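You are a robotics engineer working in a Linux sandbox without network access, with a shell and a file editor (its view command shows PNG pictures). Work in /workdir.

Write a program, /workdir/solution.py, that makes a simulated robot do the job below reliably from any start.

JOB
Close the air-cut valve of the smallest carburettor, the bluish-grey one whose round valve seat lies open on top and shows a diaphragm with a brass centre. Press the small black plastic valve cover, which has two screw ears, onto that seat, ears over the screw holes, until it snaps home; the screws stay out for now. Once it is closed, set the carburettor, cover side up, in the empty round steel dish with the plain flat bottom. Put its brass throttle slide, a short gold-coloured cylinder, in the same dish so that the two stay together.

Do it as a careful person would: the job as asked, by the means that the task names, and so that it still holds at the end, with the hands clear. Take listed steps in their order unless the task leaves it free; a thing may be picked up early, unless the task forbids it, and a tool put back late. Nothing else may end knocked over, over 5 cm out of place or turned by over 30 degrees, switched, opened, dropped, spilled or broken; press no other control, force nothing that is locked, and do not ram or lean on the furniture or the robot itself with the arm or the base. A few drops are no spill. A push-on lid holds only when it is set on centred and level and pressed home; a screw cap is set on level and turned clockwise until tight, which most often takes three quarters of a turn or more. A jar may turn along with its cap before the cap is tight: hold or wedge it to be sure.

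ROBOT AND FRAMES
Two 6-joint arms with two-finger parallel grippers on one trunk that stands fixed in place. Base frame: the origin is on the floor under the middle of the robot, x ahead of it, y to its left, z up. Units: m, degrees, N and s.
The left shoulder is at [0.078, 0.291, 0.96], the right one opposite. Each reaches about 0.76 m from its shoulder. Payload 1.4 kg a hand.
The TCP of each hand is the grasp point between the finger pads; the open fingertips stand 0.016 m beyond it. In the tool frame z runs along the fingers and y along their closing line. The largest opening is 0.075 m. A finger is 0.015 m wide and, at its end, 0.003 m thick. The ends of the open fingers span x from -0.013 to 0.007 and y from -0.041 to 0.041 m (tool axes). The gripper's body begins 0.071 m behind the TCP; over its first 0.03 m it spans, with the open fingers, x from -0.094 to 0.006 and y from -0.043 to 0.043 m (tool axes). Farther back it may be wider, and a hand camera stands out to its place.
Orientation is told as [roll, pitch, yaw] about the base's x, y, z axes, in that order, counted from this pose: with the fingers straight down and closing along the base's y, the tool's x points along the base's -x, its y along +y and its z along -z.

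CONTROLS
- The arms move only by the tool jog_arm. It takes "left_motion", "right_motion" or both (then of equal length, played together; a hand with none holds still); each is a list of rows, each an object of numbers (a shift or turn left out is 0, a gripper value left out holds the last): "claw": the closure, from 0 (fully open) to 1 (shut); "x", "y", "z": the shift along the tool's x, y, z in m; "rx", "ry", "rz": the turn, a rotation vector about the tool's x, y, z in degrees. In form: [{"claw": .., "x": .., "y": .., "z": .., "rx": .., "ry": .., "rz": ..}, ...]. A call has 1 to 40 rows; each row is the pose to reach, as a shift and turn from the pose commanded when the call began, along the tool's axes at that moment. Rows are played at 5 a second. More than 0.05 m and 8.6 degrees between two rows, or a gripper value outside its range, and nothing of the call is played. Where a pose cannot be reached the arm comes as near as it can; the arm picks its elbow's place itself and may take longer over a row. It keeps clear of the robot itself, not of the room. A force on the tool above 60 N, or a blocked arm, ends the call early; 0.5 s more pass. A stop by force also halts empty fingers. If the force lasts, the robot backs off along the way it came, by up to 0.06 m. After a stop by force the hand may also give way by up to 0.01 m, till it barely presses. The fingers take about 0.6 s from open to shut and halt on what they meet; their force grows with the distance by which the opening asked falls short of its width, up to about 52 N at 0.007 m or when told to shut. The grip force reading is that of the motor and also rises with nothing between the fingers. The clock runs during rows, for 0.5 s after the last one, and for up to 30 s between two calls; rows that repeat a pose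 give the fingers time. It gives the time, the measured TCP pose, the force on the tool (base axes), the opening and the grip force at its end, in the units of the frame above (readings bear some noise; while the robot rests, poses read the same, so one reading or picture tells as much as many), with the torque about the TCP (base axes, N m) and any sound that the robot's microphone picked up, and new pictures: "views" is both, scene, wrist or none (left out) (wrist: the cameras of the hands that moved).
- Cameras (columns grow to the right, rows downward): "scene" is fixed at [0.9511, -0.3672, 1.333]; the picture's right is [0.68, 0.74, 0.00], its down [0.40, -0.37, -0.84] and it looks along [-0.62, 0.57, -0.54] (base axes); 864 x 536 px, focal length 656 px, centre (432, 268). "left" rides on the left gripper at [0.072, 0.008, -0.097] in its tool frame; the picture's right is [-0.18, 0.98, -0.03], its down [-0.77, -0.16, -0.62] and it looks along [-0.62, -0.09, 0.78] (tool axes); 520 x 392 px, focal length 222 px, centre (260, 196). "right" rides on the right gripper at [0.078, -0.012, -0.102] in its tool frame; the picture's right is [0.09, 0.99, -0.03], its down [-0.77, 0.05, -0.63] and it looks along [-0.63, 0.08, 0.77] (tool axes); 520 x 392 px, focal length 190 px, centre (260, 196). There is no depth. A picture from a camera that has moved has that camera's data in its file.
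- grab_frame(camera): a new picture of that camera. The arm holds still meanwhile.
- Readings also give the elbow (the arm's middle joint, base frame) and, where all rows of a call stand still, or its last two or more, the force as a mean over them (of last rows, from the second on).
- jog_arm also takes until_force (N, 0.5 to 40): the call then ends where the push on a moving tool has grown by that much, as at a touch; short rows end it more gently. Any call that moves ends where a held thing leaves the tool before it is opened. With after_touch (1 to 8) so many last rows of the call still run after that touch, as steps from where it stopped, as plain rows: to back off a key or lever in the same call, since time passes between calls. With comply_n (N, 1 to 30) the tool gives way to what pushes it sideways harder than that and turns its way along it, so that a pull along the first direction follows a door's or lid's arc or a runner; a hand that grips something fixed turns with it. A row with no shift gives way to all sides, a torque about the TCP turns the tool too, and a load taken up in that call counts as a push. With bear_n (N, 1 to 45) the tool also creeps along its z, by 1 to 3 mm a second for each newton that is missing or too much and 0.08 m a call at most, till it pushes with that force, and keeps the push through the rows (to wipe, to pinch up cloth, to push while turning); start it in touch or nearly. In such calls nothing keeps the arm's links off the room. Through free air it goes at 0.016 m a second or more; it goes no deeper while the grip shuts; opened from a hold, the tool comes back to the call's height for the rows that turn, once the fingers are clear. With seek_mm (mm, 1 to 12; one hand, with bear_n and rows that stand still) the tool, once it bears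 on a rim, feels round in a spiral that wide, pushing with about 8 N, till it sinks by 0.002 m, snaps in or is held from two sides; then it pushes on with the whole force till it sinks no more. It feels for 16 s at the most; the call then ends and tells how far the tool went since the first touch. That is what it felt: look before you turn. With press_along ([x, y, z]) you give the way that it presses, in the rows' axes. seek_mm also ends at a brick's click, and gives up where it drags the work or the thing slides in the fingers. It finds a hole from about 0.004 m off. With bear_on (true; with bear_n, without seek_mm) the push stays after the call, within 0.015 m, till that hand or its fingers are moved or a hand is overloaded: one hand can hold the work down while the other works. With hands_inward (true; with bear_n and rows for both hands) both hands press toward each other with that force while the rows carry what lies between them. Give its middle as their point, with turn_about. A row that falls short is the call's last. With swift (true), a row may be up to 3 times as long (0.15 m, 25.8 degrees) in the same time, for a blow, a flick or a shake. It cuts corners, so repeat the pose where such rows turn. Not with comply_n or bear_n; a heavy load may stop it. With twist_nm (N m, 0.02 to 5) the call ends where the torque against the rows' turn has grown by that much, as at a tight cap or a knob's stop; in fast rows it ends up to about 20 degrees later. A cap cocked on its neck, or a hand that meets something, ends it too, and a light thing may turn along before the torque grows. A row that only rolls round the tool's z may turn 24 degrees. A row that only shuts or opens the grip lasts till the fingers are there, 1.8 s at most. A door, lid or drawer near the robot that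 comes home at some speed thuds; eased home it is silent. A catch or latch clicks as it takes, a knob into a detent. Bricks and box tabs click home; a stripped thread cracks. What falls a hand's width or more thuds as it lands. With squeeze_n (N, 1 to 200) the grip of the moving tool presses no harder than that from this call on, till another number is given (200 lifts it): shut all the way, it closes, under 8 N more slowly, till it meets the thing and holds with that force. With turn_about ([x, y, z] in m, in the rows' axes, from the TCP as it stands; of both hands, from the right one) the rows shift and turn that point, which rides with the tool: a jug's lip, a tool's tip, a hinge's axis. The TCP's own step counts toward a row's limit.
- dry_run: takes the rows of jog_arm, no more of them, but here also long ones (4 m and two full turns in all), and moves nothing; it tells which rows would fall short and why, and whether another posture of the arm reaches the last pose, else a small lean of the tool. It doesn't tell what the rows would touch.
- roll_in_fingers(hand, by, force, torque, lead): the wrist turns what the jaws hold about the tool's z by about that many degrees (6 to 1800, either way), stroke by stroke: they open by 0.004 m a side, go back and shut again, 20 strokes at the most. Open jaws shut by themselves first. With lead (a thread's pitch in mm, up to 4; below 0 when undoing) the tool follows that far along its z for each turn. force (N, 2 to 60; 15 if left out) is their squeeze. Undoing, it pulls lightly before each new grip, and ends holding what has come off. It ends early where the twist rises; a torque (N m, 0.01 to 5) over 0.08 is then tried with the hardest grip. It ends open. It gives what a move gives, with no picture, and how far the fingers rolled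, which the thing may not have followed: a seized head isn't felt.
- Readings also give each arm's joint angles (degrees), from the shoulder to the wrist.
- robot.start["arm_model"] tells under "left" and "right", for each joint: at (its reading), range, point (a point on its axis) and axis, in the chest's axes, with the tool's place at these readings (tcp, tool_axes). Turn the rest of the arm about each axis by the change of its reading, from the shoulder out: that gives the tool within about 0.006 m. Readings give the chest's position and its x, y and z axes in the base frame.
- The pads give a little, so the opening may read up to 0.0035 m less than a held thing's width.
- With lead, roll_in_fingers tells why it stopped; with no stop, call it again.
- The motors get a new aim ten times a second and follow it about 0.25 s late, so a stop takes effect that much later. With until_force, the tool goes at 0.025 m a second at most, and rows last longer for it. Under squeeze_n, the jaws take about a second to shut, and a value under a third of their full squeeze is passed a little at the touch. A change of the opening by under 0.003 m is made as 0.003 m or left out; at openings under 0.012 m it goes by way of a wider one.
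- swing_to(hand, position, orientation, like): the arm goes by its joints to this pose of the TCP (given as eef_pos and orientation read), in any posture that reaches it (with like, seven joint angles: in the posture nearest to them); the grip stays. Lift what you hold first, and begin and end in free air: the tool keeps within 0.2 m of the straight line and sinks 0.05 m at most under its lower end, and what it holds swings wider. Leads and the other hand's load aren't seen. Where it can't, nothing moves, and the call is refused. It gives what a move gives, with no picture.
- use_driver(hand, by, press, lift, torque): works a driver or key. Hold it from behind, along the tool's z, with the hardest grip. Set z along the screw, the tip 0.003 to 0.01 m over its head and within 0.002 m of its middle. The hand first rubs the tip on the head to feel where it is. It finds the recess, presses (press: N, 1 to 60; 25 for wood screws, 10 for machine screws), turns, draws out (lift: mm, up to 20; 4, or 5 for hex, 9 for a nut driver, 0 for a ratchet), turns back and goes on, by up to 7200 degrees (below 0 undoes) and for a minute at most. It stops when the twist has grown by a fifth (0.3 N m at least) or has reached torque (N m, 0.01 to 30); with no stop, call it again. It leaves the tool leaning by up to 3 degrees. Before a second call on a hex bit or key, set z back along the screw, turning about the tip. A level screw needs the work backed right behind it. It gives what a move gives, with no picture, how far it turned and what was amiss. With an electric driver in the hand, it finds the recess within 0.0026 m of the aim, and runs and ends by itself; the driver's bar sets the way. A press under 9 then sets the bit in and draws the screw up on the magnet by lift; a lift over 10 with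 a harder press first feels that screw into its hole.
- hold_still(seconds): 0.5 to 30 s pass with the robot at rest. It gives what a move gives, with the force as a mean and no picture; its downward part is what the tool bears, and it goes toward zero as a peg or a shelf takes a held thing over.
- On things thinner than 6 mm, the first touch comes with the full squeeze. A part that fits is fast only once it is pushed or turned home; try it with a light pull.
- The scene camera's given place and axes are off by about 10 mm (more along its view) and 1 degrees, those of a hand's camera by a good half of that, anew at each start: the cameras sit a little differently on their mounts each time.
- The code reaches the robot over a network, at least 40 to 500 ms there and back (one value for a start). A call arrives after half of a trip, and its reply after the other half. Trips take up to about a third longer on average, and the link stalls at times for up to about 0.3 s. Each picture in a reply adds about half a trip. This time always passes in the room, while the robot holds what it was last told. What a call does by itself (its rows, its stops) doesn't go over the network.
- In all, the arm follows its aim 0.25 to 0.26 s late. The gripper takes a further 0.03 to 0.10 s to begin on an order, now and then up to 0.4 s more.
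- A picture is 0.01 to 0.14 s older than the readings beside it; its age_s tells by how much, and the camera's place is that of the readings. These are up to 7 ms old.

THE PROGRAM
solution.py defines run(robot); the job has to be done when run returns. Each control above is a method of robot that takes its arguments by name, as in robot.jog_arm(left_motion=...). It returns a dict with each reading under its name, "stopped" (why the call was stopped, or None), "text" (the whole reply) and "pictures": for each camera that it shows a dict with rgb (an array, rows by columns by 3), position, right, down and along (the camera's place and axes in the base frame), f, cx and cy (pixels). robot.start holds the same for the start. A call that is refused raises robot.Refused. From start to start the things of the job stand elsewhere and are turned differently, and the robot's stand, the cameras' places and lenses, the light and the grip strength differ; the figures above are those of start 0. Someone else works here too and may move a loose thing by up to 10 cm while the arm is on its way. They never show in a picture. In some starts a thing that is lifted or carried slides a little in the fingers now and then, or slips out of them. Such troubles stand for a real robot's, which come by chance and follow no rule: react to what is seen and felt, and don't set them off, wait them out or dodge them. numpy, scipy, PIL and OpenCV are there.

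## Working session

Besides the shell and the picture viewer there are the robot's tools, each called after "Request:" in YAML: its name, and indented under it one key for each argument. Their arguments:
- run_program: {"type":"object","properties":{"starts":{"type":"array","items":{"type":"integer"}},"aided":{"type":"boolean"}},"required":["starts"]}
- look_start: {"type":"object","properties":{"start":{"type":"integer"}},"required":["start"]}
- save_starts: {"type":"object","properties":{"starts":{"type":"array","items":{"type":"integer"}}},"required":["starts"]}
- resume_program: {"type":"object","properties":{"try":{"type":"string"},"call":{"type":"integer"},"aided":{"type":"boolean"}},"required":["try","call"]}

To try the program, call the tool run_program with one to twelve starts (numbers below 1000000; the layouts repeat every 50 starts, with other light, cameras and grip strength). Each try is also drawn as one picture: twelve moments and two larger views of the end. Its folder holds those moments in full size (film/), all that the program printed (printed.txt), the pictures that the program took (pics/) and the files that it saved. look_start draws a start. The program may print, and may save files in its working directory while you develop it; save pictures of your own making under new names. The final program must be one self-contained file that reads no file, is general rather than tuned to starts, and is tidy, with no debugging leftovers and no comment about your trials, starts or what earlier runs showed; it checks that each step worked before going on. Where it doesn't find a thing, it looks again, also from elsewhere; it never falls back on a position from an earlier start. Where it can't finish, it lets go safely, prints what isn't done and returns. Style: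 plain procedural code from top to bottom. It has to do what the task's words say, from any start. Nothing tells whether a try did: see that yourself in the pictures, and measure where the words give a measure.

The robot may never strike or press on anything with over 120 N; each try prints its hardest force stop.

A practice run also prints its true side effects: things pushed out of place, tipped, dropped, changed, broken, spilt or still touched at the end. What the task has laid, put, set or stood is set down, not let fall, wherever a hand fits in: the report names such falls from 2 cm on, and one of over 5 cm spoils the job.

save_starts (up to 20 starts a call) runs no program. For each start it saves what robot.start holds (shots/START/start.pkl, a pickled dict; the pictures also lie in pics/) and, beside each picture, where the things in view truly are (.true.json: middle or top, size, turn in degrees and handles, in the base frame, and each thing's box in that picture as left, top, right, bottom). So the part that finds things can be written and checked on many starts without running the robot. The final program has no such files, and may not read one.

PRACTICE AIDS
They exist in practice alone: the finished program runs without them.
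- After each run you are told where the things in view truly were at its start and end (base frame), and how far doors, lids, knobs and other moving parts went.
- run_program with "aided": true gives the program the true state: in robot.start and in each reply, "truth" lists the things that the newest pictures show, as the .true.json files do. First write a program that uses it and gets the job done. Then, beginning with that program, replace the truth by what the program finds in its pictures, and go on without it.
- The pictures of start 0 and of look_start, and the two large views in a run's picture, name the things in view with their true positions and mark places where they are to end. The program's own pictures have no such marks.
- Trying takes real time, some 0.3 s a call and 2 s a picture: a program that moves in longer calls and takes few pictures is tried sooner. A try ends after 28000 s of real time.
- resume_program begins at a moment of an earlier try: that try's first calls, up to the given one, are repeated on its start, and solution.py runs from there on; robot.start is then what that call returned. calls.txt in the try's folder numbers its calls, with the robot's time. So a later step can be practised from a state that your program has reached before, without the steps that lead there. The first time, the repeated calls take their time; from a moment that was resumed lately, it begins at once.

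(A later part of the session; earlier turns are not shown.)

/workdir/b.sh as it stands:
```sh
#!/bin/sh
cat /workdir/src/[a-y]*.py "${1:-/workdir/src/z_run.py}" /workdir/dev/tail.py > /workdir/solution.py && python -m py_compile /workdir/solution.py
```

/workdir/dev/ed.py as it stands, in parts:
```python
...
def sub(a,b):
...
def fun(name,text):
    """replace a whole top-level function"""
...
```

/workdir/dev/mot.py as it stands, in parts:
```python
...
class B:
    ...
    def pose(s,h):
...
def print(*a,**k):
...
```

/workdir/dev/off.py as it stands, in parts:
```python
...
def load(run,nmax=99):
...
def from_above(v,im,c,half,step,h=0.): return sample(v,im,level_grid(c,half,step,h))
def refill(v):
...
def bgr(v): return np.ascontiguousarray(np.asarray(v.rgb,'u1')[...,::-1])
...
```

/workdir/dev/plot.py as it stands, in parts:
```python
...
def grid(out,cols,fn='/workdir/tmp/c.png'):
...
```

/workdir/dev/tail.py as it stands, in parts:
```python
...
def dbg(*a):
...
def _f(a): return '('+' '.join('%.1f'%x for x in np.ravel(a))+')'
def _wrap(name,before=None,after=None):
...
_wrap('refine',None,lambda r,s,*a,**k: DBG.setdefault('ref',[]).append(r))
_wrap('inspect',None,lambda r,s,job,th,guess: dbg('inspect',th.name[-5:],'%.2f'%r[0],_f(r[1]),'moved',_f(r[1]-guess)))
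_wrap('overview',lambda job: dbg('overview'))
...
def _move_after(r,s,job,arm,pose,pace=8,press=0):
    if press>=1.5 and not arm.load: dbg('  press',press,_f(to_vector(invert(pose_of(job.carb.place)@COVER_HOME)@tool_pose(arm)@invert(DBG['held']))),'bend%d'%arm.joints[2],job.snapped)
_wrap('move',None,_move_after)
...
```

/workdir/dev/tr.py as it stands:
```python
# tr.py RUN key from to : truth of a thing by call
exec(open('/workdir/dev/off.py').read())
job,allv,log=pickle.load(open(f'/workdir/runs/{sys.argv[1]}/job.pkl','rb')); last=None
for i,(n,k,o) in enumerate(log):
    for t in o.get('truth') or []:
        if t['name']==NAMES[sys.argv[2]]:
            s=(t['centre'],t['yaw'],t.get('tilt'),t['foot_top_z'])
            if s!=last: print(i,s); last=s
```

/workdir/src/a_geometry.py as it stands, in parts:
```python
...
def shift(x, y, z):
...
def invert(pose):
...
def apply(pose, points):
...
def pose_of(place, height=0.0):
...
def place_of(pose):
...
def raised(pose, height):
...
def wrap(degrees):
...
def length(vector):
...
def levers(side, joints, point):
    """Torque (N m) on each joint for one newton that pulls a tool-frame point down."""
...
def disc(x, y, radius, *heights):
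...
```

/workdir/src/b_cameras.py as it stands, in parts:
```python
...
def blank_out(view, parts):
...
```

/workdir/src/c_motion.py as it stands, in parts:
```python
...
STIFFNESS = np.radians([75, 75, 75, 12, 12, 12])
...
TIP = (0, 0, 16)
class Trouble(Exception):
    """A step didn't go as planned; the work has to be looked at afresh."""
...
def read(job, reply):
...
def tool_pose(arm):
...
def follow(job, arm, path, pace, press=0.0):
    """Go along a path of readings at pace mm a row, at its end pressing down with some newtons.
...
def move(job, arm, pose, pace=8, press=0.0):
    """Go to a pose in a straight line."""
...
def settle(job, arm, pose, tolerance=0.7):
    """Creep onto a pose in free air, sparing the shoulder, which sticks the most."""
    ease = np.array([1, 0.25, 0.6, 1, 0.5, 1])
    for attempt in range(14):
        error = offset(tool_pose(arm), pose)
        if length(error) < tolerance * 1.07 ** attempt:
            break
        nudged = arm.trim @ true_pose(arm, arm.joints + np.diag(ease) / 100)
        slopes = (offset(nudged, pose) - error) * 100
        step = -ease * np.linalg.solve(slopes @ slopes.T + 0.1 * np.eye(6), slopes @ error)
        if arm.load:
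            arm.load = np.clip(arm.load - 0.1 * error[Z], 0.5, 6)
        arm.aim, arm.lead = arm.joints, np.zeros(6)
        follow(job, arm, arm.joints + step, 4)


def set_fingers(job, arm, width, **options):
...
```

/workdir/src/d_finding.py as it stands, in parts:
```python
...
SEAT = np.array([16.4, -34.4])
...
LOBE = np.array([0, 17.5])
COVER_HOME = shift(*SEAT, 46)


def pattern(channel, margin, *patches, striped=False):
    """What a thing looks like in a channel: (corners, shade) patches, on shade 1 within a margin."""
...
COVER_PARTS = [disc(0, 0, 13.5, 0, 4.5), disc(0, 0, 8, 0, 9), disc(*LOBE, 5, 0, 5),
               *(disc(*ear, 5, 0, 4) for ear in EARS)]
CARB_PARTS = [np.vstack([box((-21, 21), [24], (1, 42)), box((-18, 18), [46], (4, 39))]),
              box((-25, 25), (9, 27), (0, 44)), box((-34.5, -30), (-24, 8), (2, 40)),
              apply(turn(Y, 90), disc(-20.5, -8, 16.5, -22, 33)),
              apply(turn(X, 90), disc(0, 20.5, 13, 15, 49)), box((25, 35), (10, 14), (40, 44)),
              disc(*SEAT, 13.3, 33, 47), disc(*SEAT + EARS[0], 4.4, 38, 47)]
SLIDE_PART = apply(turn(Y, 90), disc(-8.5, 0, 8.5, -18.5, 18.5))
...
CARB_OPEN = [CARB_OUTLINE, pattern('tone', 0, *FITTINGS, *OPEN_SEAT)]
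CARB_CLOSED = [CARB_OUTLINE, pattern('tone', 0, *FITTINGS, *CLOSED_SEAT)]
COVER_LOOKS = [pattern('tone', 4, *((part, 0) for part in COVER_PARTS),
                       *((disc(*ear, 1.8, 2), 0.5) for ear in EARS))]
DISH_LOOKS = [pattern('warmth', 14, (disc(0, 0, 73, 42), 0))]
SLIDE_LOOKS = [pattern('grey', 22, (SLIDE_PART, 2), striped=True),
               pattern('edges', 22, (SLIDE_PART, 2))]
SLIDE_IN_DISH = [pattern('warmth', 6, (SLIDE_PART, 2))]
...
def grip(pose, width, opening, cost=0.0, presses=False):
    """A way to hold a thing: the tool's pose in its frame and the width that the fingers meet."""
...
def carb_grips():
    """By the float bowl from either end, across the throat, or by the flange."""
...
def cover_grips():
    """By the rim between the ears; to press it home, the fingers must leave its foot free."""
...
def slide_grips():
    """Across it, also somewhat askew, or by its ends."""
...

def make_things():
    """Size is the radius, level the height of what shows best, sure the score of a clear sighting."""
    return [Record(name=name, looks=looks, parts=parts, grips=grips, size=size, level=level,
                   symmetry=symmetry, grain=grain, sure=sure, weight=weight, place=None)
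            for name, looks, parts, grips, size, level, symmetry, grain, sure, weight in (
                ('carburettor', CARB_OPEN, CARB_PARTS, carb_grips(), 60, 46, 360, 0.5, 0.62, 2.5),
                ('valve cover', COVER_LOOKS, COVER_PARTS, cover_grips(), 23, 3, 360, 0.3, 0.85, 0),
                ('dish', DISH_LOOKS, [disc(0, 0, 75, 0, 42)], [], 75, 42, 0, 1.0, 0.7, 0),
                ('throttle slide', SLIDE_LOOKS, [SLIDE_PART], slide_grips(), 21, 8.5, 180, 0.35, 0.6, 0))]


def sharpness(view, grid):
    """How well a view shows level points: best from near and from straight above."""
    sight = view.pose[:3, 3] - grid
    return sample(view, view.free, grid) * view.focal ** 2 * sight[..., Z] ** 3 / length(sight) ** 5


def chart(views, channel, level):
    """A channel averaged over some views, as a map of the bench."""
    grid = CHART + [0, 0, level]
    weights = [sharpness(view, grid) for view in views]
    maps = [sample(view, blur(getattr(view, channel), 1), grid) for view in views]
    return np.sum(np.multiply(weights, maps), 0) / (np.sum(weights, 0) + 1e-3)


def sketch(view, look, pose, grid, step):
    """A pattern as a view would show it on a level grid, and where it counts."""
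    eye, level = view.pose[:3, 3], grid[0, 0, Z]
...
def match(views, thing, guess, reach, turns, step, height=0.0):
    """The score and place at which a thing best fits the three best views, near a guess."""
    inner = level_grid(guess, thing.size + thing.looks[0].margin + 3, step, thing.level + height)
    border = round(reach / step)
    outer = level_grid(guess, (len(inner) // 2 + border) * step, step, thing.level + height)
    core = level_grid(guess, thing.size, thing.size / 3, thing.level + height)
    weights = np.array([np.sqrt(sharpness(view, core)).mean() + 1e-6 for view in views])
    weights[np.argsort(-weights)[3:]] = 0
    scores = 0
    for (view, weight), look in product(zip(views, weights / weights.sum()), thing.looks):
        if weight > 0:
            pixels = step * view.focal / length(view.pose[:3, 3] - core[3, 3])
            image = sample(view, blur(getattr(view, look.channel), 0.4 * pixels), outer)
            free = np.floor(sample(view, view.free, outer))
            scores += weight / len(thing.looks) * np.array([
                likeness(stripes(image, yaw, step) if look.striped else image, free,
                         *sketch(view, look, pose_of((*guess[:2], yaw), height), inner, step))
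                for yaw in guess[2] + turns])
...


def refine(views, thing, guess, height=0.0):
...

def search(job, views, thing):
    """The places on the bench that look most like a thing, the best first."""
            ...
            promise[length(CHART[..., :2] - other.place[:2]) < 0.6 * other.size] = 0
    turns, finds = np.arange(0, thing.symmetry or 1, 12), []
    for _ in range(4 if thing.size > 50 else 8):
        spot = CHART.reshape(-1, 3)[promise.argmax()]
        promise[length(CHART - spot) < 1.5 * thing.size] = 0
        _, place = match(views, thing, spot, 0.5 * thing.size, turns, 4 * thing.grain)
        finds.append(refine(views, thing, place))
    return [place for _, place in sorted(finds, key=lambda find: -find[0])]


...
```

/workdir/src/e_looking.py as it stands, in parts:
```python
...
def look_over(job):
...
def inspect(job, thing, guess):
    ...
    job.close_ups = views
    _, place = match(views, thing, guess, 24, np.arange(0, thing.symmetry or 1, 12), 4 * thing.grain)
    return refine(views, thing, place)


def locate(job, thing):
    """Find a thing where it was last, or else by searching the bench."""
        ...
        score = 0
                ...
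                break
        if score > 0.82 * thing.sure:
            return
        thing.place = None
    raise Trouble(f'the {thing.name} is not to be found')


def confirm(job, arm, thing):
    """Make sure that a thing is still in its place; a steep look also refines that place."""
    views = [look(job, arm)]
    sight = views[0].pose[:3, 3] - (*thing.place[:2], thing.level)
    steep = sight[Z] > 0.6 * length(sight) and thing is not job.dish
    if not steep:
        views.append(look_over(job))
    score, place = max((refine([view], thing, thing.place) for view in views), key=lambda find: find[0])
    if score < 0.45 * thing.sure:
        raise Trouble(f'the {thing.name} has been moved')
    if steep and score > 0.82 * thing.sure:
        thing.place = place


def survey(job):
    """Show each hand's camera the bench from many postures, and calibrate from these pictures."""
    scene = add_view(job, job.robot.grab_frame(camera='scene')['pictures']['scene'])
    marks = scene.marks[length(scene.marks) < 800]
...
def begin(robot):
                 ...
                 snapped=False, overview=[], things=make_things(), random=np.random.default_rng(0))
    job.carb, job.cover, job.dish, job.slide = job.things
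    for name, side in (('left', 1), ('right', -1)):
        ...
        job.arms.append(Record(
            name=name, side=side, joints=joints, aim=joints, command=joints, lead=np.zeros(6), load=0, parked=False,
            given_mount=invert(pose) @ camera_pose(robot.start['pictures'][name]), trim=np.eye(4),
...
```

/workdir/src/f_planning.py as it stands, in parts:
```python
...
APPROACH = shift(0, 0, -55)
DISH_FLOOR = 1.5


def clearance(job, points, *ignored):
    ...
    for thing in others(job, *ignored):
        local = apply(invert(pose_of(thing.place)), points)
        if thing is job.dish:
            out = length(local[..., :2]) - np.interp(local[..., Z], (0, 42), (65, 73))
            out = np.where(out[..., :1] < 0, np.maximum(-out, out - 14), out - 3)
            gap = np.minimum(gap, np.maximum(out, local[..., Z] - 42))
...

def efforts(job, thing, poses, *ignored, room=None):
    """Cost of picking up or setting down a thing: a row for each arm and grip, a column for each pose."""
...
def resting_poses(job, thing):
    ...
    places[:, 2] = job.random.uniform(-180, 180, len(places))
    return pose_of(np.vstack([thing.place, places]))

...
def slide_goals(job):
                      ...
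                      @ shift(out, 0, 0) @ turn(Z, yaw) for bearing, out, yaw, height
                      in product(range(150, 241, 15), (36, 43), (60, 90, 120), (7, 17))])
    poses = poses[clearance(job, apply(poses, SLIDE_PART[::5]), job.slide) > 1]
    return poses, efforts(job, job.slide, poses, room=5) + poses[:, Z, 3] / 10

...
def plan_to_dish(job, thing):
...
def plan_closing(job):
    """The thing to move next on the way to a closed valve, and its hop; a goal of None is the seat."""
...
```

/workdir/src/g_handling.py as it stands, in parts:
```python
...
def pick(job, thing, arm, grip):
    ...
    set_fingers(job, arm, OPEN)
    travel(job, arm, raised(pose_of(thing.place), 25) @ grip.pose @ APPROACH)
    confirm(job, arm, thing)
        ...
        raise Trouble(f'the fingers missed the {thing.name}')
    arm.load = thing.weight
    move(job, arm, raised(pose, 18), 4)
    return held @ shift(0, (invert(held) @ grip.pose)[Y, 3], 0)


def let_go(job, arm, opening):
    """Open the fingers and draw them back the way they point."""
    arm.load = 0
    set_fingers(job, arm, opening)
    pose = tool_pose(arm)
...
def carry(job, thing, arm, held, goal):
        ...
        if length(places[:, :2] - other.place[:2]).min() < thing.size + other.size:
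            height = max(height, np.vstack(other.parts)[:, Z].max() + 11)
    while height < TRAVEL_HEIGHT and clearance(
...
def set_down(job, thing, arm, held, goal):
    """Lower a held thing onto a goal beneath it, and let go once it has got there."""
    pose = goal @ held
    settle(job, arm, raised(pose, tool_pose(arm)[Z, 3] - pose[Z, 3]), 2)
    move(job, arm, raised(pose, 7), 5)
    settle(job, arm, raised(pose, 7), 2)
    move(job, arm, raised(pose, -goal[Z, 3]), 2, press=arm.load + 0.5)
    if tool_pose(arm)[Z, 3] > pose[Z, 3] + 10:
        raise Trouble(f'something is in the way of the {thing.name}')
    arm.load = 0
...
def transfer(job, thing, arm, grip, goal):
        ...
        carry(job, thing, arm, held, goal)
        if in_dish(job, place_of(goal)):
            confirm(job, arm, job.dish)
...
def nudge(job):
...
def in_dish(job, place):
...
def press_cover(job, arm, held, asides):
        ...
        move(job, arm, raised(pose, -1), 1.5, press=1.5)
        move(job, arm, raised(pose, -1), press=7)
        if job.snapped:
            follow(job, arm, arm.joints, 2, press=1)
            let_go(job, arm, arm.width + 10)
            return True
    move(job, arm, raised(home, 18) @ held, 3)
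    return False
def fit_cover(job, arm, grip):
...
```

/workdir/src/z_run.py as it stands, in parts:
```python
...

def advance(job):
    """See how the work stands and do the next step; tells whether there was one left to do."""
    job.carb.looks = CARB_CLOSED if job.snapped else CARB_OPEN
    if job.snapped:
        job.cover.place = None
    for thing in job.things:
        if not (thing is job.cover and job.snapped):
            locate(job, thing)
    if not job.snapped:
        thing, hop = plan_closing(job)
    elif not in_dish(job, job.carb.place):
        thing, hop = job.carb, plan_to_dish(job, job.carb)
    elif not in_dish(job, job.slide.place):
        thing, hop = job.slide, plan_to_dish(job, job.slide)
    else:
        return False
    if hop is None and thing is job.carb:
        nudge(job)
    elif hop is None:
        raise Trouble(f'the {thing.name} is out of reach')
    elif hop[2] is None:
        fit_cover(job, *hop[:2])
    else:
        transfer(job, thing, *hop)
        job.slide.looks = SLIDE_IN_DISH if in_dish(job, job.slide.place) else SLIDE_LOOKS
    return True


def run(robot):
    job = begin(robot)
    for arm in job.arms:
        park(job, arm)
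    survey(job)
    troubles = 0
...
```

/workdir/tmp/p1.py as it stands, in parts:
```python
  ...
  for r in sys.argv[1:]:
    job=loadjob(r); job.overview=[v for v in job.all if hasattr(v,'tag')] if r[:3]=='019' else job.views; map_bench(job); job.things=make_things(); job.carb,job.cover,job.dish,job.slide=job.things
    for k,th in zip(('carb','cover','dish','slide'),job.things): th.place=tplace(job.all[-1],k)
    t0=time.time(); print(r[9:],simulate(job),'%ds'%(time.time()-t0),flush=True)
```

View /workdir/tmp/c.png

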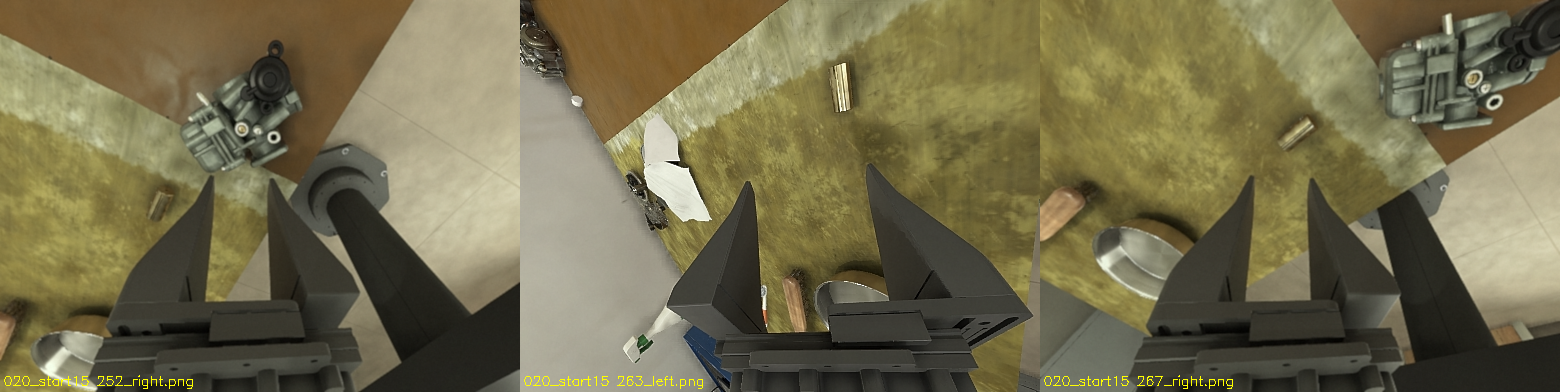

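```bash
cd /workdir && cat > dev/see.py <<'EOF'
# see.py RUN n1 n2 ... : pictures of these calls (numbers as in out.txt)
import sys,pickle,cv2,numpy as np; sys.path.insert(0,'/workdir/dev'); from plot import grid
out=[]
for a in sys.argv[1:]:
    if '_' in a: r=a; V=pickle.load(open(f'/workdir/runs/{r}/job.pkl','rb'))[1]; continue
    v=min(V,key=lambda v:abs(v.n-int(a))); im=cv2.resize(np.asarray(v.rgb,'u1')[...,::-1],(520,392),interpolation=cv2.INTER_AREA)
    cv2.putText(im,f'{r} {v.n}',(3,385),0,.45,(0,255,255)); out.append(im)
grid(out,min(3,len(out)))
EOF
python dev/see.py 020_start15 245 265 267
```

```text
(no output)
```

View /workdir/tmp/c.png

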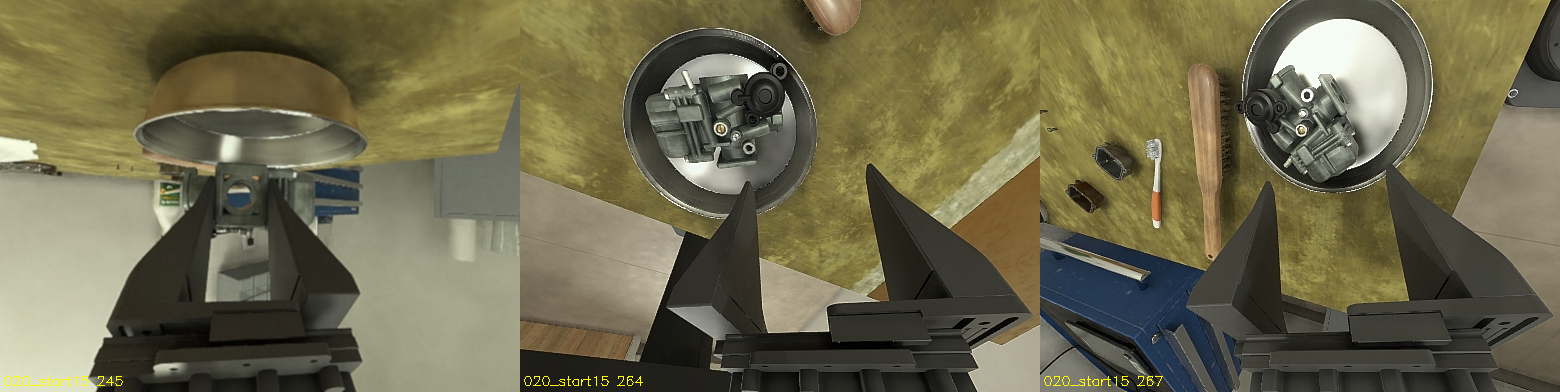

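```bash
cd /workdir && cat > tmp/d1.py <<'EOF'
exec(open('/workdir/dev/off.py').read())
carb,cover,dish,slide=make_things(); out=[]
for r,ns,c in (('020_start11',range(90,94),(481,139,0)),('020_start15',range(89,95),(592,178,0))):
    job,V,log=pickle.load(open(f'/workdir/runs/{r}/job.pkl','rb')); U=[refill(v) for v in V if v.n in ns or v.n-40 in ns]+[refill(V[0])]
    s,c=refine(U,dish,np.array(c,float))
    for h in (14,42):
        out.append(np.uint8(np.mean([from_above(v,bgr(v),c,90,.5,h) for v in U],0)))
        for rad in (60,70): cv2.ellipse(out[-1],(180,180),(rad*2,rad*2),0,0,20,(0,0,255)); cv2.ellipse(out[-1],(180,180),(rad*2,rad*2),0,180,200,(0,0,255)); cv2.ellipse(out[-1],(180,180),(rad*2,rad*2),0,90,110,(0,0,255)); cv2.ellipse(out[-1],(180,180),(rad*2,rad*2),0,270,290,(0,0,255))
grid(out,4)
U=[refill(v) for v in V if 258<v.n<=267]
for l in (CARB_CLOSED,CARB_CLOSED[:1],CARB_CLOSED[1:],CARB_OPEN):
    carb.looks=l; print(refine(U,carb,np.array([603,190,40.]),14))
EOF
python tmp/d1.py
```

```text
(np.float64(0.4357072467957911), array([603.58, 191.95,  39.73]))
(np.float64(0.36453348554595144), array([612.  , 181.  ,  57.97]))
(np.float64(0.7217603716364382), array([603.46, 191.82,  39.91]))
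(np.float64(0.22326402891189812), array([604.23, 191.9 ,  37.83]))
```

View /workdir/tmp/c.png

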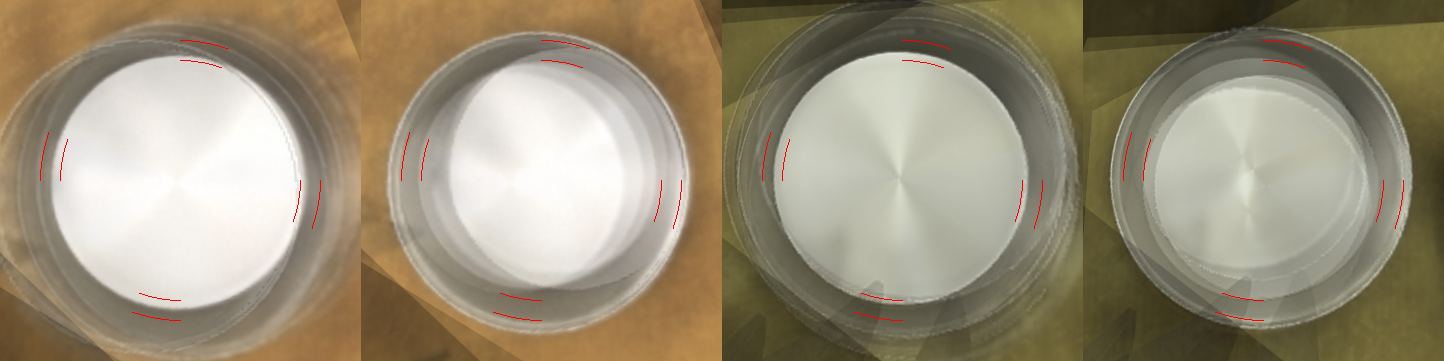

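```bash
cd /workdir && python - <<'EOF'
exec(open('dev/ed.py').read())
sub("DISH_FLOOR = 1.5\n","")
sub("COVER_HOME = shift(*SEAT, 46)\n","COVER_HOME = shift(*SEAT, 46)\nDISH_FLOOR = 14\n")
sub("(0, 42), (65, 73))","(DISH_FLOOR, 42), (62, 72))")
sub("np.maximum(-out, out - 14), out - 3)","np.maximum(-out, out - 14), out - 4)")
sub("DISH_LOOKS = [pattern('warmth', 14, (disc(0, 0, 73, 42), 0))]","""DISH_LOOKS = [pattern('warmth', 14, (disc(0, 0, 74, 42), 0)),
              pattern('edges', 6, (disc(0, 0, 76, 42), 2), (disc(0, 0, 71, 42), 1))]""")
fun('make_things','''
def make_things():
    """Size is the radius, level the height of what shows best, sure the score of a clear sighting."""
    things = [
        Record(name='dish', size=75, level=42, symmetry=0, grain=1.0, sure=0.6,
               looks=DISH_LOOKS, parts=[disc(0, 0, 75, 0, 42)]),
        Record(name='carburettor', size=60, level=46, symmetry=360, grain=0.5, sure=0.62, weight=3,
               looks=CARB_OPEN, dish_looks=CARB_OPEN[1:], parts=CARB_PARTS, grips=carb_grips()),
        Record(name='valve cover', size=23, level=3, symmetry=360, grain=0.3, sure=0.85, weight=0,
               looks=COVER_LOOKS, dish_looks=COVER_LOOKS, parts=COVER_PARTS, grips=cover_grips()),
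        Record(name='throttle slide', size=21, level=8.5, symmetry=180, grain=0.35, sure=0.6, weight=0,
               looks=SLIDE_LOOKS, dish_looks=SLIDE_IN_DISH, parts=[SLIDE_PART], grips=slide_grips())]
    for thing in things:
        thing.place, thing.known = None, False
    return things


def footing(job, thing, place):
    """The height of what a thing rests on at a place: the bench or the dish's floor."""
    if thing is job.dish or job.dish.place is None or length(place[:2] - job.dish.place[:2]) > 62:
        return 0
    return DISH_FLOOR


def resting(job, thing):
    return pose_of(thing.place, footing(job, thing, thing.place))
''')
sub("job.carb, job.cover, job.dish, job.slide = job.things","job.dish, job.carb, job.cover, job.slide = job.things")
sub("""    scores = 0
    for (view, weight), look in product(zip(views, weights / weights.sum()), thing.looks):""","""    looks, scores = thing.dish_looks if height else thing.looks, 0
    for (view, weight), look in product(zip(views, weights / weights.sum()), looks):""")
sub("weight / len(thing.looks)","weight / len(looks)")
sub('''def search(job, views, thing):''','''def recognise(job, views, thing, spot):
    """The score and place of a thing that may lie near a spot, turned any way."""
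    height, turns = footing(job, thing, spot), np.arange(0, thing.symmetry or 1, 12)
    reach = 14 + thing.size / 4
    _, place = match(views, thing, spot, reach, turns, 4 * thing.grain, height)
    return refine(views, thing, place, height)


def search(job, views, thing):''')
sub("""    turns, finds = np.arange(0, thing.symmetry or 1, 12), []
""","""    finds = []
""")
sub("""        _, place = match(views, thing, spot, 0.5 * thing.size, turns, 4 * thing.grain)
        finds.append(refine(views, thing, place))
""","""        finds.append(recognise(job, views, thing, spot))
""")
sub("""    _, place = match(views, thing, guess, 24, np.arange(0, thing.symmetry or 1, 12), 4 * thing.grain)
    return refine(views, thing, place)
""","""    return recognise(job, views, thing, guess)
""")
sub("""        if score > 0.82 * thing.sure:
            return
""","""        thing.known = score > 0.82 * thing.sure
        if thing.known:
            return
""")
fun('confirm','''
def confirm(job, arm, thing):
    """Make sure that a thing is still in its place; a steep look also refines that place."""
    views = [look(job, arm)]
    sight = views[0].pose[:3, 3] - (*thing.place[:2], thing.level)
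    steep = sight[Z] > 0.65 * length(sight) and thing is not job.dish
    if not steep:
        views.append(look_over(job))
    for view in views:
        blank_out(view, [apply(tool_pose(arm), part) for part in arm.holding])
    score, place = max((refine([view], thing, thing.place, footing(job, thing, thing.place))
                        for view in views), key=lambda find: find[0])
    if score < 0.45 * thing.sure:
        raise Trouble(f'the {thing.name} has been moved')
    if steep and score > 0.65 * thing.sure:
        thing.place = place
''')
sub("load=0, parked=False,","load=0, holding=[], parked=False,")
sub("""        if arm.load:
            arm.load = np.clip(arm.load - 0.1 * error[Z], 0.5, 6)
""","""        if arm.load:
            give = np.sum(levers(arm.side, arm.joints, TIP) ** 2 / STIFFNESS) * np.radians(1000)
            excess = error[Z] - np.clip(error[Z], -2, 2)
            arm.load = np.clip(arm.load - 0.6 * excess / give, 1, 6)
""")
sub("(60, 90, 120), (7, 17))])","(60, 90, 120), (DISH_FLOOR + 2, DISH_FLOOR + 9))])")
sub("+ poses[:, Z, 3] / 10","+ (poses[:, Z, 3] - DISH_FLOOR) / 6")
sub("    return pose_of(np.vstack([thing.place, places]))","    return np.vstack([[resting(job, thing)], pose_of(places)])")
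sub("def efforts(job, thing, poses, *ignored, room=None):","def efforts(job, thing, poses, *ignored, room=0):")
sub("local = apply(invert(pose_of(thing.place)), points)","local = apply(invert(resting(job, thing)), points)")
for f in ('src/g_handling.py',):
    s=open(f).read().replace("pose_of(thing.place)","resting(job, thing)").replace("pose_of(job.carb.place)","resting(job, job.carb)"); open(f,'w').write(s)
sub("""    arm.load = thing.weight
    move(job, arm, raised(pose, 18), 4)
    return held @ shift(0, (invert(held) @ grip.pose)[Y, 3], 0)
""","""    held = held @ shift(0, (invert(held) @ grip.pose)[Y, 3], 0)
    arm.load, arm.holding = thing.weight, [apply(invert(held), part) for part in thing.parts]
    return held
""")
sub("""    arm.load = 0
    set_fingers(job, arm, opening)""","""    arm.load, arm.holding = 0, []
    set_fingers(job, arm, opening)""")
sub("height = max(height, np.vstack(other.parts)[:, Z].max() + 11)","height = max(height, apply(resting(job, other), np.vstack(other.parts))[:, Z].max() + 11)")
sub("""    pose = goal @ held
    settle(job, arm, raised(pose, tool_pose(arm)[Z, 3] - pose[Z, 3]), 2)
    move(job, arm, raised(pose, 7), 5)
    settle(job, arm, raised(pose, 7), 2)
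    move(job, arm, raised(pose, -goal[Z, 3]), 2, press=arm.load + 0.5)
    if tool_pose(arm)[Z, 3] > pose[Z, 3] + 10:""","""    pose = goal @ held
    settle(job, arm, raised(pose, tool_pose(arm)[Z, 3] - pose[Z, 3]), 3)
    move(job, arm, raised(pose, 10), 5)
    settle(job, arm, raised(pose, 10), 2.5)
    depth = goal[Z, 3] - footing(job, thing, place_of(goal)) + 1
    move(job, arm, raised(pose, -depth), 2, press=arm.load + 0.5)
    if tool_pose(arm)[Z, 3] > pose[Z, 3] + 8:""")
sub("if in_dish(job, place_of(goal)):","if goal[Z, 3]:")
fun('in_dish','')
sub("""        move(job, arm, raised(pose, -1), press=7)
        if job.snapped:
            follow(job, arm, arm.joints, 2, press=1)
            let_go(job, arm, arm.width + 10)
            return True
""","""        for force in (4, 8):
            move(job, arm, raised(pose, -1), press=force)
            if job.snapped:
                follow(job, arm, arm.joints, 2, press=1)
                let_go(job, arm, arm.width + 10)
                return True
""")
fun('advance','''
def advance(job):
    """See how the work stands and do the next step; tells whether there was one left to do."""
    job.carb.looks = CARB_CLOSED if job.snapped else CARB_OPEN
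    job.carb.dish_looks = job.carb.looks[1:]
    if job.snapped:
        job.cover.place, job.cover.known, job.dish.known = None, True, False
    for thing in job.things:
        if not thing.known:
            locate(job, thing)
    if not job.snapped:
        thing, hop = plan_closing(job)
    elif not footing(job, job.carb, job.carb.place):
        thing, hop = job.carb, plan_to_dish(job, job.carb)
    elif not footing(job, job.slide, job.slide.place):
        thing, hop = job.slide, plan_to_dish(job, job.slide)
    else:
        return False
    thing.known = job.carb.known = False
    if hop is None and thing is job.carb:
        nudge(job)
    elif hop is None:
        raise Trouble(f'the {thing.name} is out of reach')
    elif hop[2] is None:
        fit_cover(job, *hop[:2])
    else:
        transfer(job, thing, *hop)
    return True
''')
sub("""            for arm in job.arms:
                arm.load = 0
""","""            for thing in job.things:
                thing.known = False
            for arm in job.arms:
                arm.load, arm.holding = 0, []
""")
s=open('dev/tail.py').read().replace("_wrap('inspect',None,lambda r,s,job,th,guess: dbg('inspect',th.name[-5:],'%.2f'%r[0],_f(r[1]),'moved',_f(r[1]-guess)))","_wrap('inspect',None,lambda r,s,job,th,guess: dbg('inspect',th.name[-5:],'%.2f'%r[0],'(%d %d %d)'%(*r[1][:2],wrap(r[1][2])),'moved %.1f'%length((r[1]-guess)[:2])))").replace("invert(pose_of(job.carb.place)@","invert(resting(job,job.carb)@"); open('dev/tail.py','w').write(s)
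s=open('tmp/p1.py').read().replace("job.carb,job.cover,job.dish,job.slide=","job.dish,job.carb,job.cover,job.slide=").replace("('carb','cover','dish','slide')","('dish','carb','cover','slide')"); open('tmp/p1.py','w').write(s)
EOF
./b.sh; python tmp/p1.py 019_start{18,3}
```

```text
18  |ettor r w49 h-90 l58 548,-52 |ettor l w49 h-90 l35 504,320 |cover r w25 h116 l46 480,92 |cover l w25 h-64 l0 PRESS |ettor l w49 h-90 l35 DISH14 |slide l w16 h180 l34 520,52 |slide l w36 h90 l34 DISH16 31s
3  |ettor l w34 h0 l52 500,-108 |cover r w25 h136 l46 504,-252 |cover r w25 h-64 l0 PRESS |ettor l w34 h0 l52 DISH14 |slide l w36 h90 l52 DISH23 16s
```

Request:
run_program:
  starts: [11,15,0,1,3,17,18,20]
  aided: true

```text
start 11: the program ran to its end; ended at 1036 s after 327 calls; force stops 0; side effects: none; picture: runs/021_start11/film.png
truly, at the start (base frame, m): small carburettor middle [0.374, -0.031, 0.803], turned -171.0 degrees; steel parts dish middle [0.484, 0.142, 0.8], turned -99.0 degrees; brass throttle slide middle [0.3, 0.119, 0.788], turned 119.0 degrees; valve diaphragm middle [0.353, -0.002, 0.824]; black valve cover middle [0.424, -0.14, 0.783], turned -110.0 degrees; wire brush middle [0.586, 0.419, 0.799], turned -83.0 degrees
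truly, at the end (base frame, m): small carburettor middle [0.485, 0.154, 0.817], turned 139.0 degrees; steel parts dish middle [0.484, 0.142, 0.8], turned -98.0 degrees; brass throttle slide middle [0.506, 0.111, 0.801], turned -143.0 degrees; black valve cover middle [0.493, 0.188, 0.844], turned 140.0 degrees; wire brush middle [0.586, 0.419, 0.799], turned -83.0 degrees
truly, parts that move: parts scale tare button slides from 0 (shut) to 2 (open) mm: -0 at the start, -0 to -0 on the way, -0 at the end; shaft of the bright starter in the tray turns from 0 (shut) to 360 (open) degrees: -0 at the start, -0 to -0 on the way, -0 at the end
the dish is not to be found
done

start 15: the program ran to its end; ended at 971 s after 308 calls; force stops 0; side effects: none; picture: runs/021_start15/film.png
truly, at the start (base frame, m): small carburettor middle [0.695, -0.142, 0.805], turned -1.0 degrees; steel parts dish middle [0.591, 0.175, 0.802], turned -171.0 degrees; brass throttle slide middle [0.583, -0.101, 0.79], turned -94.0 degrees; valve diaphragm middle [0.71, -0.174, 0.826]; black valve cover middle [0.671, -0.28, 0.786], turned -104.0 degrees
truly, at the end (base frame, m): small carburettor middle [0.6, 0.164, 0.819], turned -60.0 degrees; steel parts dish middle [0.591, 0.175, 0.802], turned -172.0 degrees; brass throttle slide middle [0.591, 0.221, 0.804], turned -1.0 degrees
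done

start 0: the program ran to its end; ended at 965 s after 331 calls; force stops 0; side effects: none; picture: runs/021_start0/film.png
truly, at the start (base frame, m): small carburettor middle [0.659, 0.021, 0.806], turned 163.0 degrees; steel parts dish middle [0.616, 0.284, 0.803], turned 144.0 degrees; brass throttle slide middle [0.542, 0.017, 0.791], turned 140.0 degrees; valve diaphragm middle [0.654, 0.056, 0.827]
truly, at the end (base frame, m): small carburettor middle [0.519, 0.137, 0.806], turned 149.0 degrees; steel parts dish middle [0.616, 0.284, 0.803], turned 144.0 degrees; brass throttle slide middle [0.542, 0.017, 0.791], turned 140.0 degrees
a pose was out of reach
a pose was out of reach
a pose was out of reach

start 1: the program ran to its end; ended at 592 s after 210 calls; force stops 0; side effects: none; picture: runs/021_start1/film.png
truly, at the start (base frame, m): small carburettor middle [0.46, -0.048, 0.794], turned -80.0 degrees; steel parts dish middle [0.531, 0.16, 0.792], turned 27.0 degrees; brass throttle slide middle [0.281, 0.195, 0.779], turned -3.0 degrees; valve diaphragm middle [0.432, -0.069, 0.815]; black valve cover middle [0.476, -0.134, 0.775], turned -86.0 degrees
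truly, at the end (base frame, m): small carburettor middle [0.534, 0.147, 0.808], turned -80.0 degrees; steel parts dish middle [0.531, 0.16, 0.792], turned 27.0 degrees; brass throttle slide middle [0.534, 0.196, 0.793], turned 176.0 degrees; wire brush middle [0.565, 0.482, 0.791], turned -97.0 degrees
truly, parts that move: choke lever turns from 0 (shut) to 50 (open) degrees: 0 at the start, 0 to 0 on the way, 0 at the end
done

start 3: the program ran to its end; ended at 1368 s after 418 calls; force stops 0; side effects: none; picture: runs/021_start3/film.png
truly, at the start (base frame, m): small carburettor middle [0.622, -0.039, 0.808], turned -62.0 degrees; steel parts dish middle [0.753, 0.18, 0.806], turned -120.0 degrees; brass throttle slide middle [0.548, 0.18, 0.793], turned -171.0 degrees; valve diaphragm middle [0.601, -0.068, 0.829]
truly, at the end (base frame, m): small carburettor middle [0.497, -0.244, 0.808], turned -41.0 degrees; steel parts dish middle [0.753, 0.18, 0.806], turned -120.0 degrees; brass throttle slide middle [0.548, 0.18, 0.793], turned -171.0 degrees; black valve cover middle [0.487, -0.277, 0.835], turned -37.0 degrees
truly, parts that move: shaft of the bright starter in the tray turns from 0 (shut) to 360 (open) degrees: -0 at the start, -0 to -0 on the way, -0 at the end; dark starter shaft turns from 0 (shut) to 360 (open) degrees: -0 at the start, -0 to -0 on the way, -0 at the end
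stopped in row 1 (right hand): the held thing left the tool; the commanded pose is now the measured one
the valve cover is not to be found
the carburettor is not to be found

start 17: the program ran to its end; ended at 525 s after 152 calls; force stops 0; side effects: none; picture: runs/021_start17/film.png
truly, at the start (base frame, m): small carburettor middle [0.735, -0.255, 0.807], turned 159.0 degrees; steel parts dish middle [0.7, -0.048, 0.805], turned 70.0 degrees; brass throttle slide middle [0.613, -0.155, 0.792], turned 6.0 degrees; black valve cover middle [0.671, -0.363, 0.788], turned -68.0 degrees
truly, at the end (base frame, m): small carburettor middle [0.751, -0.263, 0.807], turned 131.0 degrees; steel parts dish middle [0.7, -0.048, 0.805], turned 70.0 degrees; brass throttle slide middle [0.613, -0.155, 0.792], turned 6.0 degrees
truly, parts that move: parts scale tare button slides from 0 (shut) to 2 (open) mm: -0 at the start, -0 to -0 on the way, -0 at the end
the carburettor is out of reach
the carburettor is out of reach
the carburettor is out of reach

start 18: the program ran to its end; ended at 561 s after 154 calls; force stops 0; side effects: none; picture: runs/021_start18/film.png
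truly, at the start (base frame, m): small carburettor middle [0.704, 0.027, 0.808], turned 100.0 degrees; steel parts dish middle [0.614, 0.162, 0.805], turned -179.0 degrees; brass throttle slide middle [0.615, 0.06, 0.793], turned 165.0 degrees
truly, at the end (base frame, m): small carburettor middle [0.704, 0.027, 0.808], turned 100.0 degrees; steel parts dish middle [0.614, 0.162, 0.805], turned -179.0 degrees; brass throttle slide middle [0.615, 0.06, 0.793], turned 165.0 degrees
the carburettor is out of reach
the carburettor is out of reach
the carburettor is out of reach

start 20: the program ran to its end; ended at 1442 s after 427 calls; force stops 0; side effects: none; picture: runs/021_start20/film.png
truly, at the start (base frame, m): small carburettor middle [0.383, -0.076, 0.8], turned -114.0 degrees; steel parts dish middle [0.553, 0.161, 0.797], turned 150.0 degrees; brass throttle slide middle [0.353, 0.014, 0.785], turned -66.0 degrees; long paper towel middle [0.245, -0.579, 0.778], its own corners [[0.228, -0.46, 0.777], [0.151, -0.523, 0.777], [0.291, -0.668, 0.779], [0.305, -0.55, 0.779]], 100% lying open; flat paper towel middle [0.315, -0.575, 0.777], its own corners [[0.326, -0.452, 0.777], [0.179, -0.567, 0.777], [0.312, -0.679, 0.785], [0.444, -0.596, 0.777]], 100% lying open; valve diaphragm middle [0.347, -0.077, 0.821]; crumpled tissue middle [0.34, -0.6, 0.785]; creased paper towel middle [0.207, -0.63, 0.778], its own corners [[0.201, -0.549, 0.777], [0.143, -0.647, 0.777], [0.231, -0.723, 0.777], [0.279, -0.657, 0.777]], 100% lying open; carburettor top plate middle [0.26, -0.685, 0.782], turned -150.0 degrees; rusty nut middle [0.286, -0.716, 0.78], turned -113.0 degrees; loose screw middle [0.268, -0.722, 0.779], turned -11.0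 degrees; throttle spring middle [0.363, -0.701, 0.781], turned 164.0 degrees; emery strip middle [0.331, -0.712, 0.777], its own corners [[0.315, -0.698, 0.779], [0.296, -0.711, 0.778], [0.357, -0.729, 0.776], [0.366, -0.713, 0.776]], 100% lying open; black valve cover middle [0.304, -0.192, 0.781], turned -114.0 degrees; clear screwdriver middle [0.305, -0.747, 0.784], turned 172.0 degrees; brown rag middle [0.187, -0.759, 0.781], its own corners [[0.228, -0.766, 0.778], [0.145, -0.757, 0.777], [0.143, -0.781, 0.778], [0.225, -0.785, 0.781]], 53% lying open
truly, at the end (base frame, m): small carburettor middle [0.553, 0.144, 0.814], turned -99.0 degrees; steel parts dish middle [0.553, 0.161, 0.797], turned 150.0 degrees; brass throttle slide middle [0.578, 0.196, 0.799], turned -40.0 degrees; long paper towel middle [0.245, -0.579, 0.778], its own corners [[0.228, -0.46, 0.777], [0.151, -0.523, 0.777], [0.291, -0.668, 0.779], [0.305, -0.55, 0.779]], 100% lying open; flat paper towel middle [0.315, -0.575, 0.777], its own corners [[0.326, -0.452, 0.777], [0.179, -0.567, 0.777], [0.312, -0.679, 0.785], [0.444, -0.596, 0.777]], 100% lying open; crumpled tissue middle [0.34, -0.6, 0.785]; creased paper towel middle [0.207, -0.63, 0.778], its own corners [[0.201, -0.549, 0.777], [0.143, -0.647, 0.777], [0.231, -0.723, 0.777], [0.279, -0.657, 0.777]], 100% lying open; carburettor top plate middle [0.26, -0.685, 0.782], turned -150.0 degrees; rusty nut middle [0.286, -0.716, 0.78], turned -113.0 degrees; throttle spring middle [0.363, -0.701, 0.781], turned 164.0 degrees; emery strip middle [0.331, -0.712, 0.777], its own corners [[0.315, -0.698, 0.779], [0.296, -0.711, 0.778], [0.357, -0.729, 0.776], [0.366, -0.713, 0.776]], 100% lying open; clear screwdriver middle [0.305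, -0.747, 0.784], turned 172.0 degrees; brown rag middle [0.187, -0.759, 0.781], its own corners [[0.228, -0.766, 0.778], [0.145, -0.757, 0.777], [0.143, -0.781, 0.778], [0.225, -0.785, 0.781]], 53% lying open; wooden pick middle [0.368, -0.739, 0.781], turned 166.0 degrees; tiny open spanner middle [0.23, -0.779, 0.778], turned -137.0 degrees; long red screwdriver middle [0.282, -0.778, 0.791], turned 178.0 degrees
truly, parts that move: throttle drum turns from 0 (shut) to 75 (open) degrees: -0 at the start, -0 to -0 on the way, -0 at the end; choke lever turns from 0 (shut) to 50 (open) degrees: 0 at the start, 0 to 0 on the way, 0 at the end; idle screw turns from 0 (shut) to 720 (open) degrees: 0 at the start, 0 to 0 on the way, 0 at the end; choke plate turns from 0 (shut) to 85 (open) degrees: 0 at the start, 0 to 0 on the way, 0 at the end; dark starter shaft turns from 0 (shut) to 360 (open) degrees: -0 at the start, -0 to -0 on the way, -0 at the end; shaft of the bright starter on the bench turns from 0 (shut) to 360 (open) degrees: -0 at the start, -0 to -0 on the way, -0 at the end
the dish is not to be found
done
```

```bash
cd /workdir; for s in 11 20; do grep -h 'inspect dish' runs/021_start$s/out.txt | awk '{printf "%s:%s ",$1,$4}'; echo; done; echo S0; grep -v inspect runs/021_start0/out.txt | sed -n 2,22p | cut -c1-260; echo S3; sed -n 6,34p runs/021_start3/out.txt | cut -c1-170; grep -h cpu runs/021*/out.txt | awk '{printf "%d ",$3}'
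```

```text
83:0.60 89:0.38 95:0.35 139:0.60 173:0.51 205:0.48 243:0.48 247:0.28 253:0.37 293:0.48 297:0.40 301:0.27 309:0.49 313:0.40 317:0.28 
87:0.63 137:0.62 169:0.44 207:0.50 213:0.36 217:0.26 252:0.46 290:0.49 296:0.38 300:0.29 339:0.43 345:0.37 349:0.26 357:0.47 363:0.40 367:0.25 405:0.49 411:0.38 415:0.21 
S0
92 NUDGE
97  confirm ettor 0.57 (-0.9 1.0 0.9) 0.78 (0.1 -0.2 -0.2) jump (1.0 0.6 1.1) n272
107 PICK ettor right w49 h-90 l58
113  confirm ettor 0.35 (8.4 9.0 5.8) 0.72 (0.2 -0.1 -0.1) jump (0.2 -0.5 -0.1) n217
118  held (0.1 0.4 -0.8 0.2 0.0 0.2) w49.8 bend41
122  set_down (520.0 136.0 148.0) z0 from z16 load3.6 w49.8
127  let_go w49.8 (0.9 -0.9 1.7 -0.4 -0.2 0.1)
134 PICK cover right w25 h116 l39
138  confirm cover 0.88 (-0.3 -0.1 0.1) 0.73 (0.5 0.3 0.1) jump (0.5 0.3 0.6) n135
144  held (0.5 -1.0 -0.4 -0.0 0.1 -0.2) w24.4 bend48
149  set_down (476.0 -36.0 -93.0) z0 from z16 load0.0 w24.4
153  let_go w24.4 (1.9 -0.2 0.6 -0.0 -0.4 0.1)
164 PICK cover left w25 h-64 l-10
169  confirm cover 0.91 (-0.0 -0.0 0.1) jump (0.3 -0.6 -0.1) n82
176  held (0.1 -0.1 -0.2 0.2 -0.1 -0.0) w23.8 bend38
178    >> jog_arm None ['left hand out of reach, approached as far as the arm can: row 38 (row 38: joint 4 at its end (1 is at the shoulder); short by 0.003 m and 4.0 degrees)']
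178 !! TROUBLE carry a pose was out of reach
180  set_down (475.2 -38.3 -92.6) z0 from z60 load0.0 w23.8
190  let_go w23.8 (-3.5 4.5 5.7 0.3 -0.3 1.7)
215 PICK cover left w25 h-64 l-10
218  confirm cover 0.90 (0.0 0.1 0.4) jump (-0.4 -0.5 -0.2) n103
S3
101 PICK ettor right w68 h90 l43
107  confirm ettor 0.67 (-0.2 -0.4 -0.5) 0.64 (0.1 0.2 0.1) jump (0.6 -0.0 0.1) n337
116  held (0.1 -0.9 -0.7 0.3 -0.1 -0.1) w63.6 bend54
120  set_down (504.0 -236.0 -36.4) z0 from z21 load3.6 w63.6
124  let_go w63.6 (0.3 -0.6 -0.3 -0.1 -0.3 0.1)
131 inspect ettor 0.72 (505 -239 -34) moved 3.7
131 PICK cover right w25 h96 l46
135  confirm cover 0.84 (-0.5 0.6 -0.3) 0.91 (0.4 0.5 -0.2) jump (0.5 0.7 0.3) n57
142  held (0.1 -0.7 0.2 0.0 -0.2 -0.0) w24.2 bend55
145  set_down (472.0 -112.0 -24.2) z0 from z26 load0.0 w24.2
149  let_go w24.2 (0.6 -2.1 -0.3 -0.1 0.5 -0.4)
156 inspect ettor 0.73 (505 -239 -34) moved 0.3
161 inspect cover 0.90 (471 -114 -23) moved 2.1
161 PICK cover right w25 h116 l0
164  confirm cover 0.90 (-0.2 -0.2 -0.4) jump (-0.5 -0.4 -0.3) n239
170  held (-0.1 0.3 0.4 0.2 -0.1 0.0) w23.9 bend55
175  in hand 0.67 (0.2 -1.0 -0.0 0.0 0.0 -0.5) w23.7
177  confirm ettor 0.66 (1.0 -0.7 -0.1) jump (0.0 0.0 0.0) n0
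182    >> jog_arm stopped in row 1 (right hand): the held thing left the tool; the commanded pose is now the measured one ['stopped in row 1 (right hand): the held thing 
182 !! TROUBLE move stopped in row 1 (right hand): the held thing left the tool; the commanded pose is now the measured one
190 inspect dish 0.64 (752 182 -33) moved 0.6
196 inspect ettor 0.49 (499 -242 -40) moved 7.9
196 overview
230 inspect ettor 0.52 (498 -241 -39) moved 1.7
234 inspect ettor 0.29 (639 -750 91) moved 23.1
240 inspect ettor 0.24 (767 384 167) moved 31.6
244 inspect cover 0.30 (456 -117 -43) moved 15.8
244 overview
271 inspect cover 0.50 (692 149 -174) moved 6.9
120 91 156 117 92 76 200 240 
```

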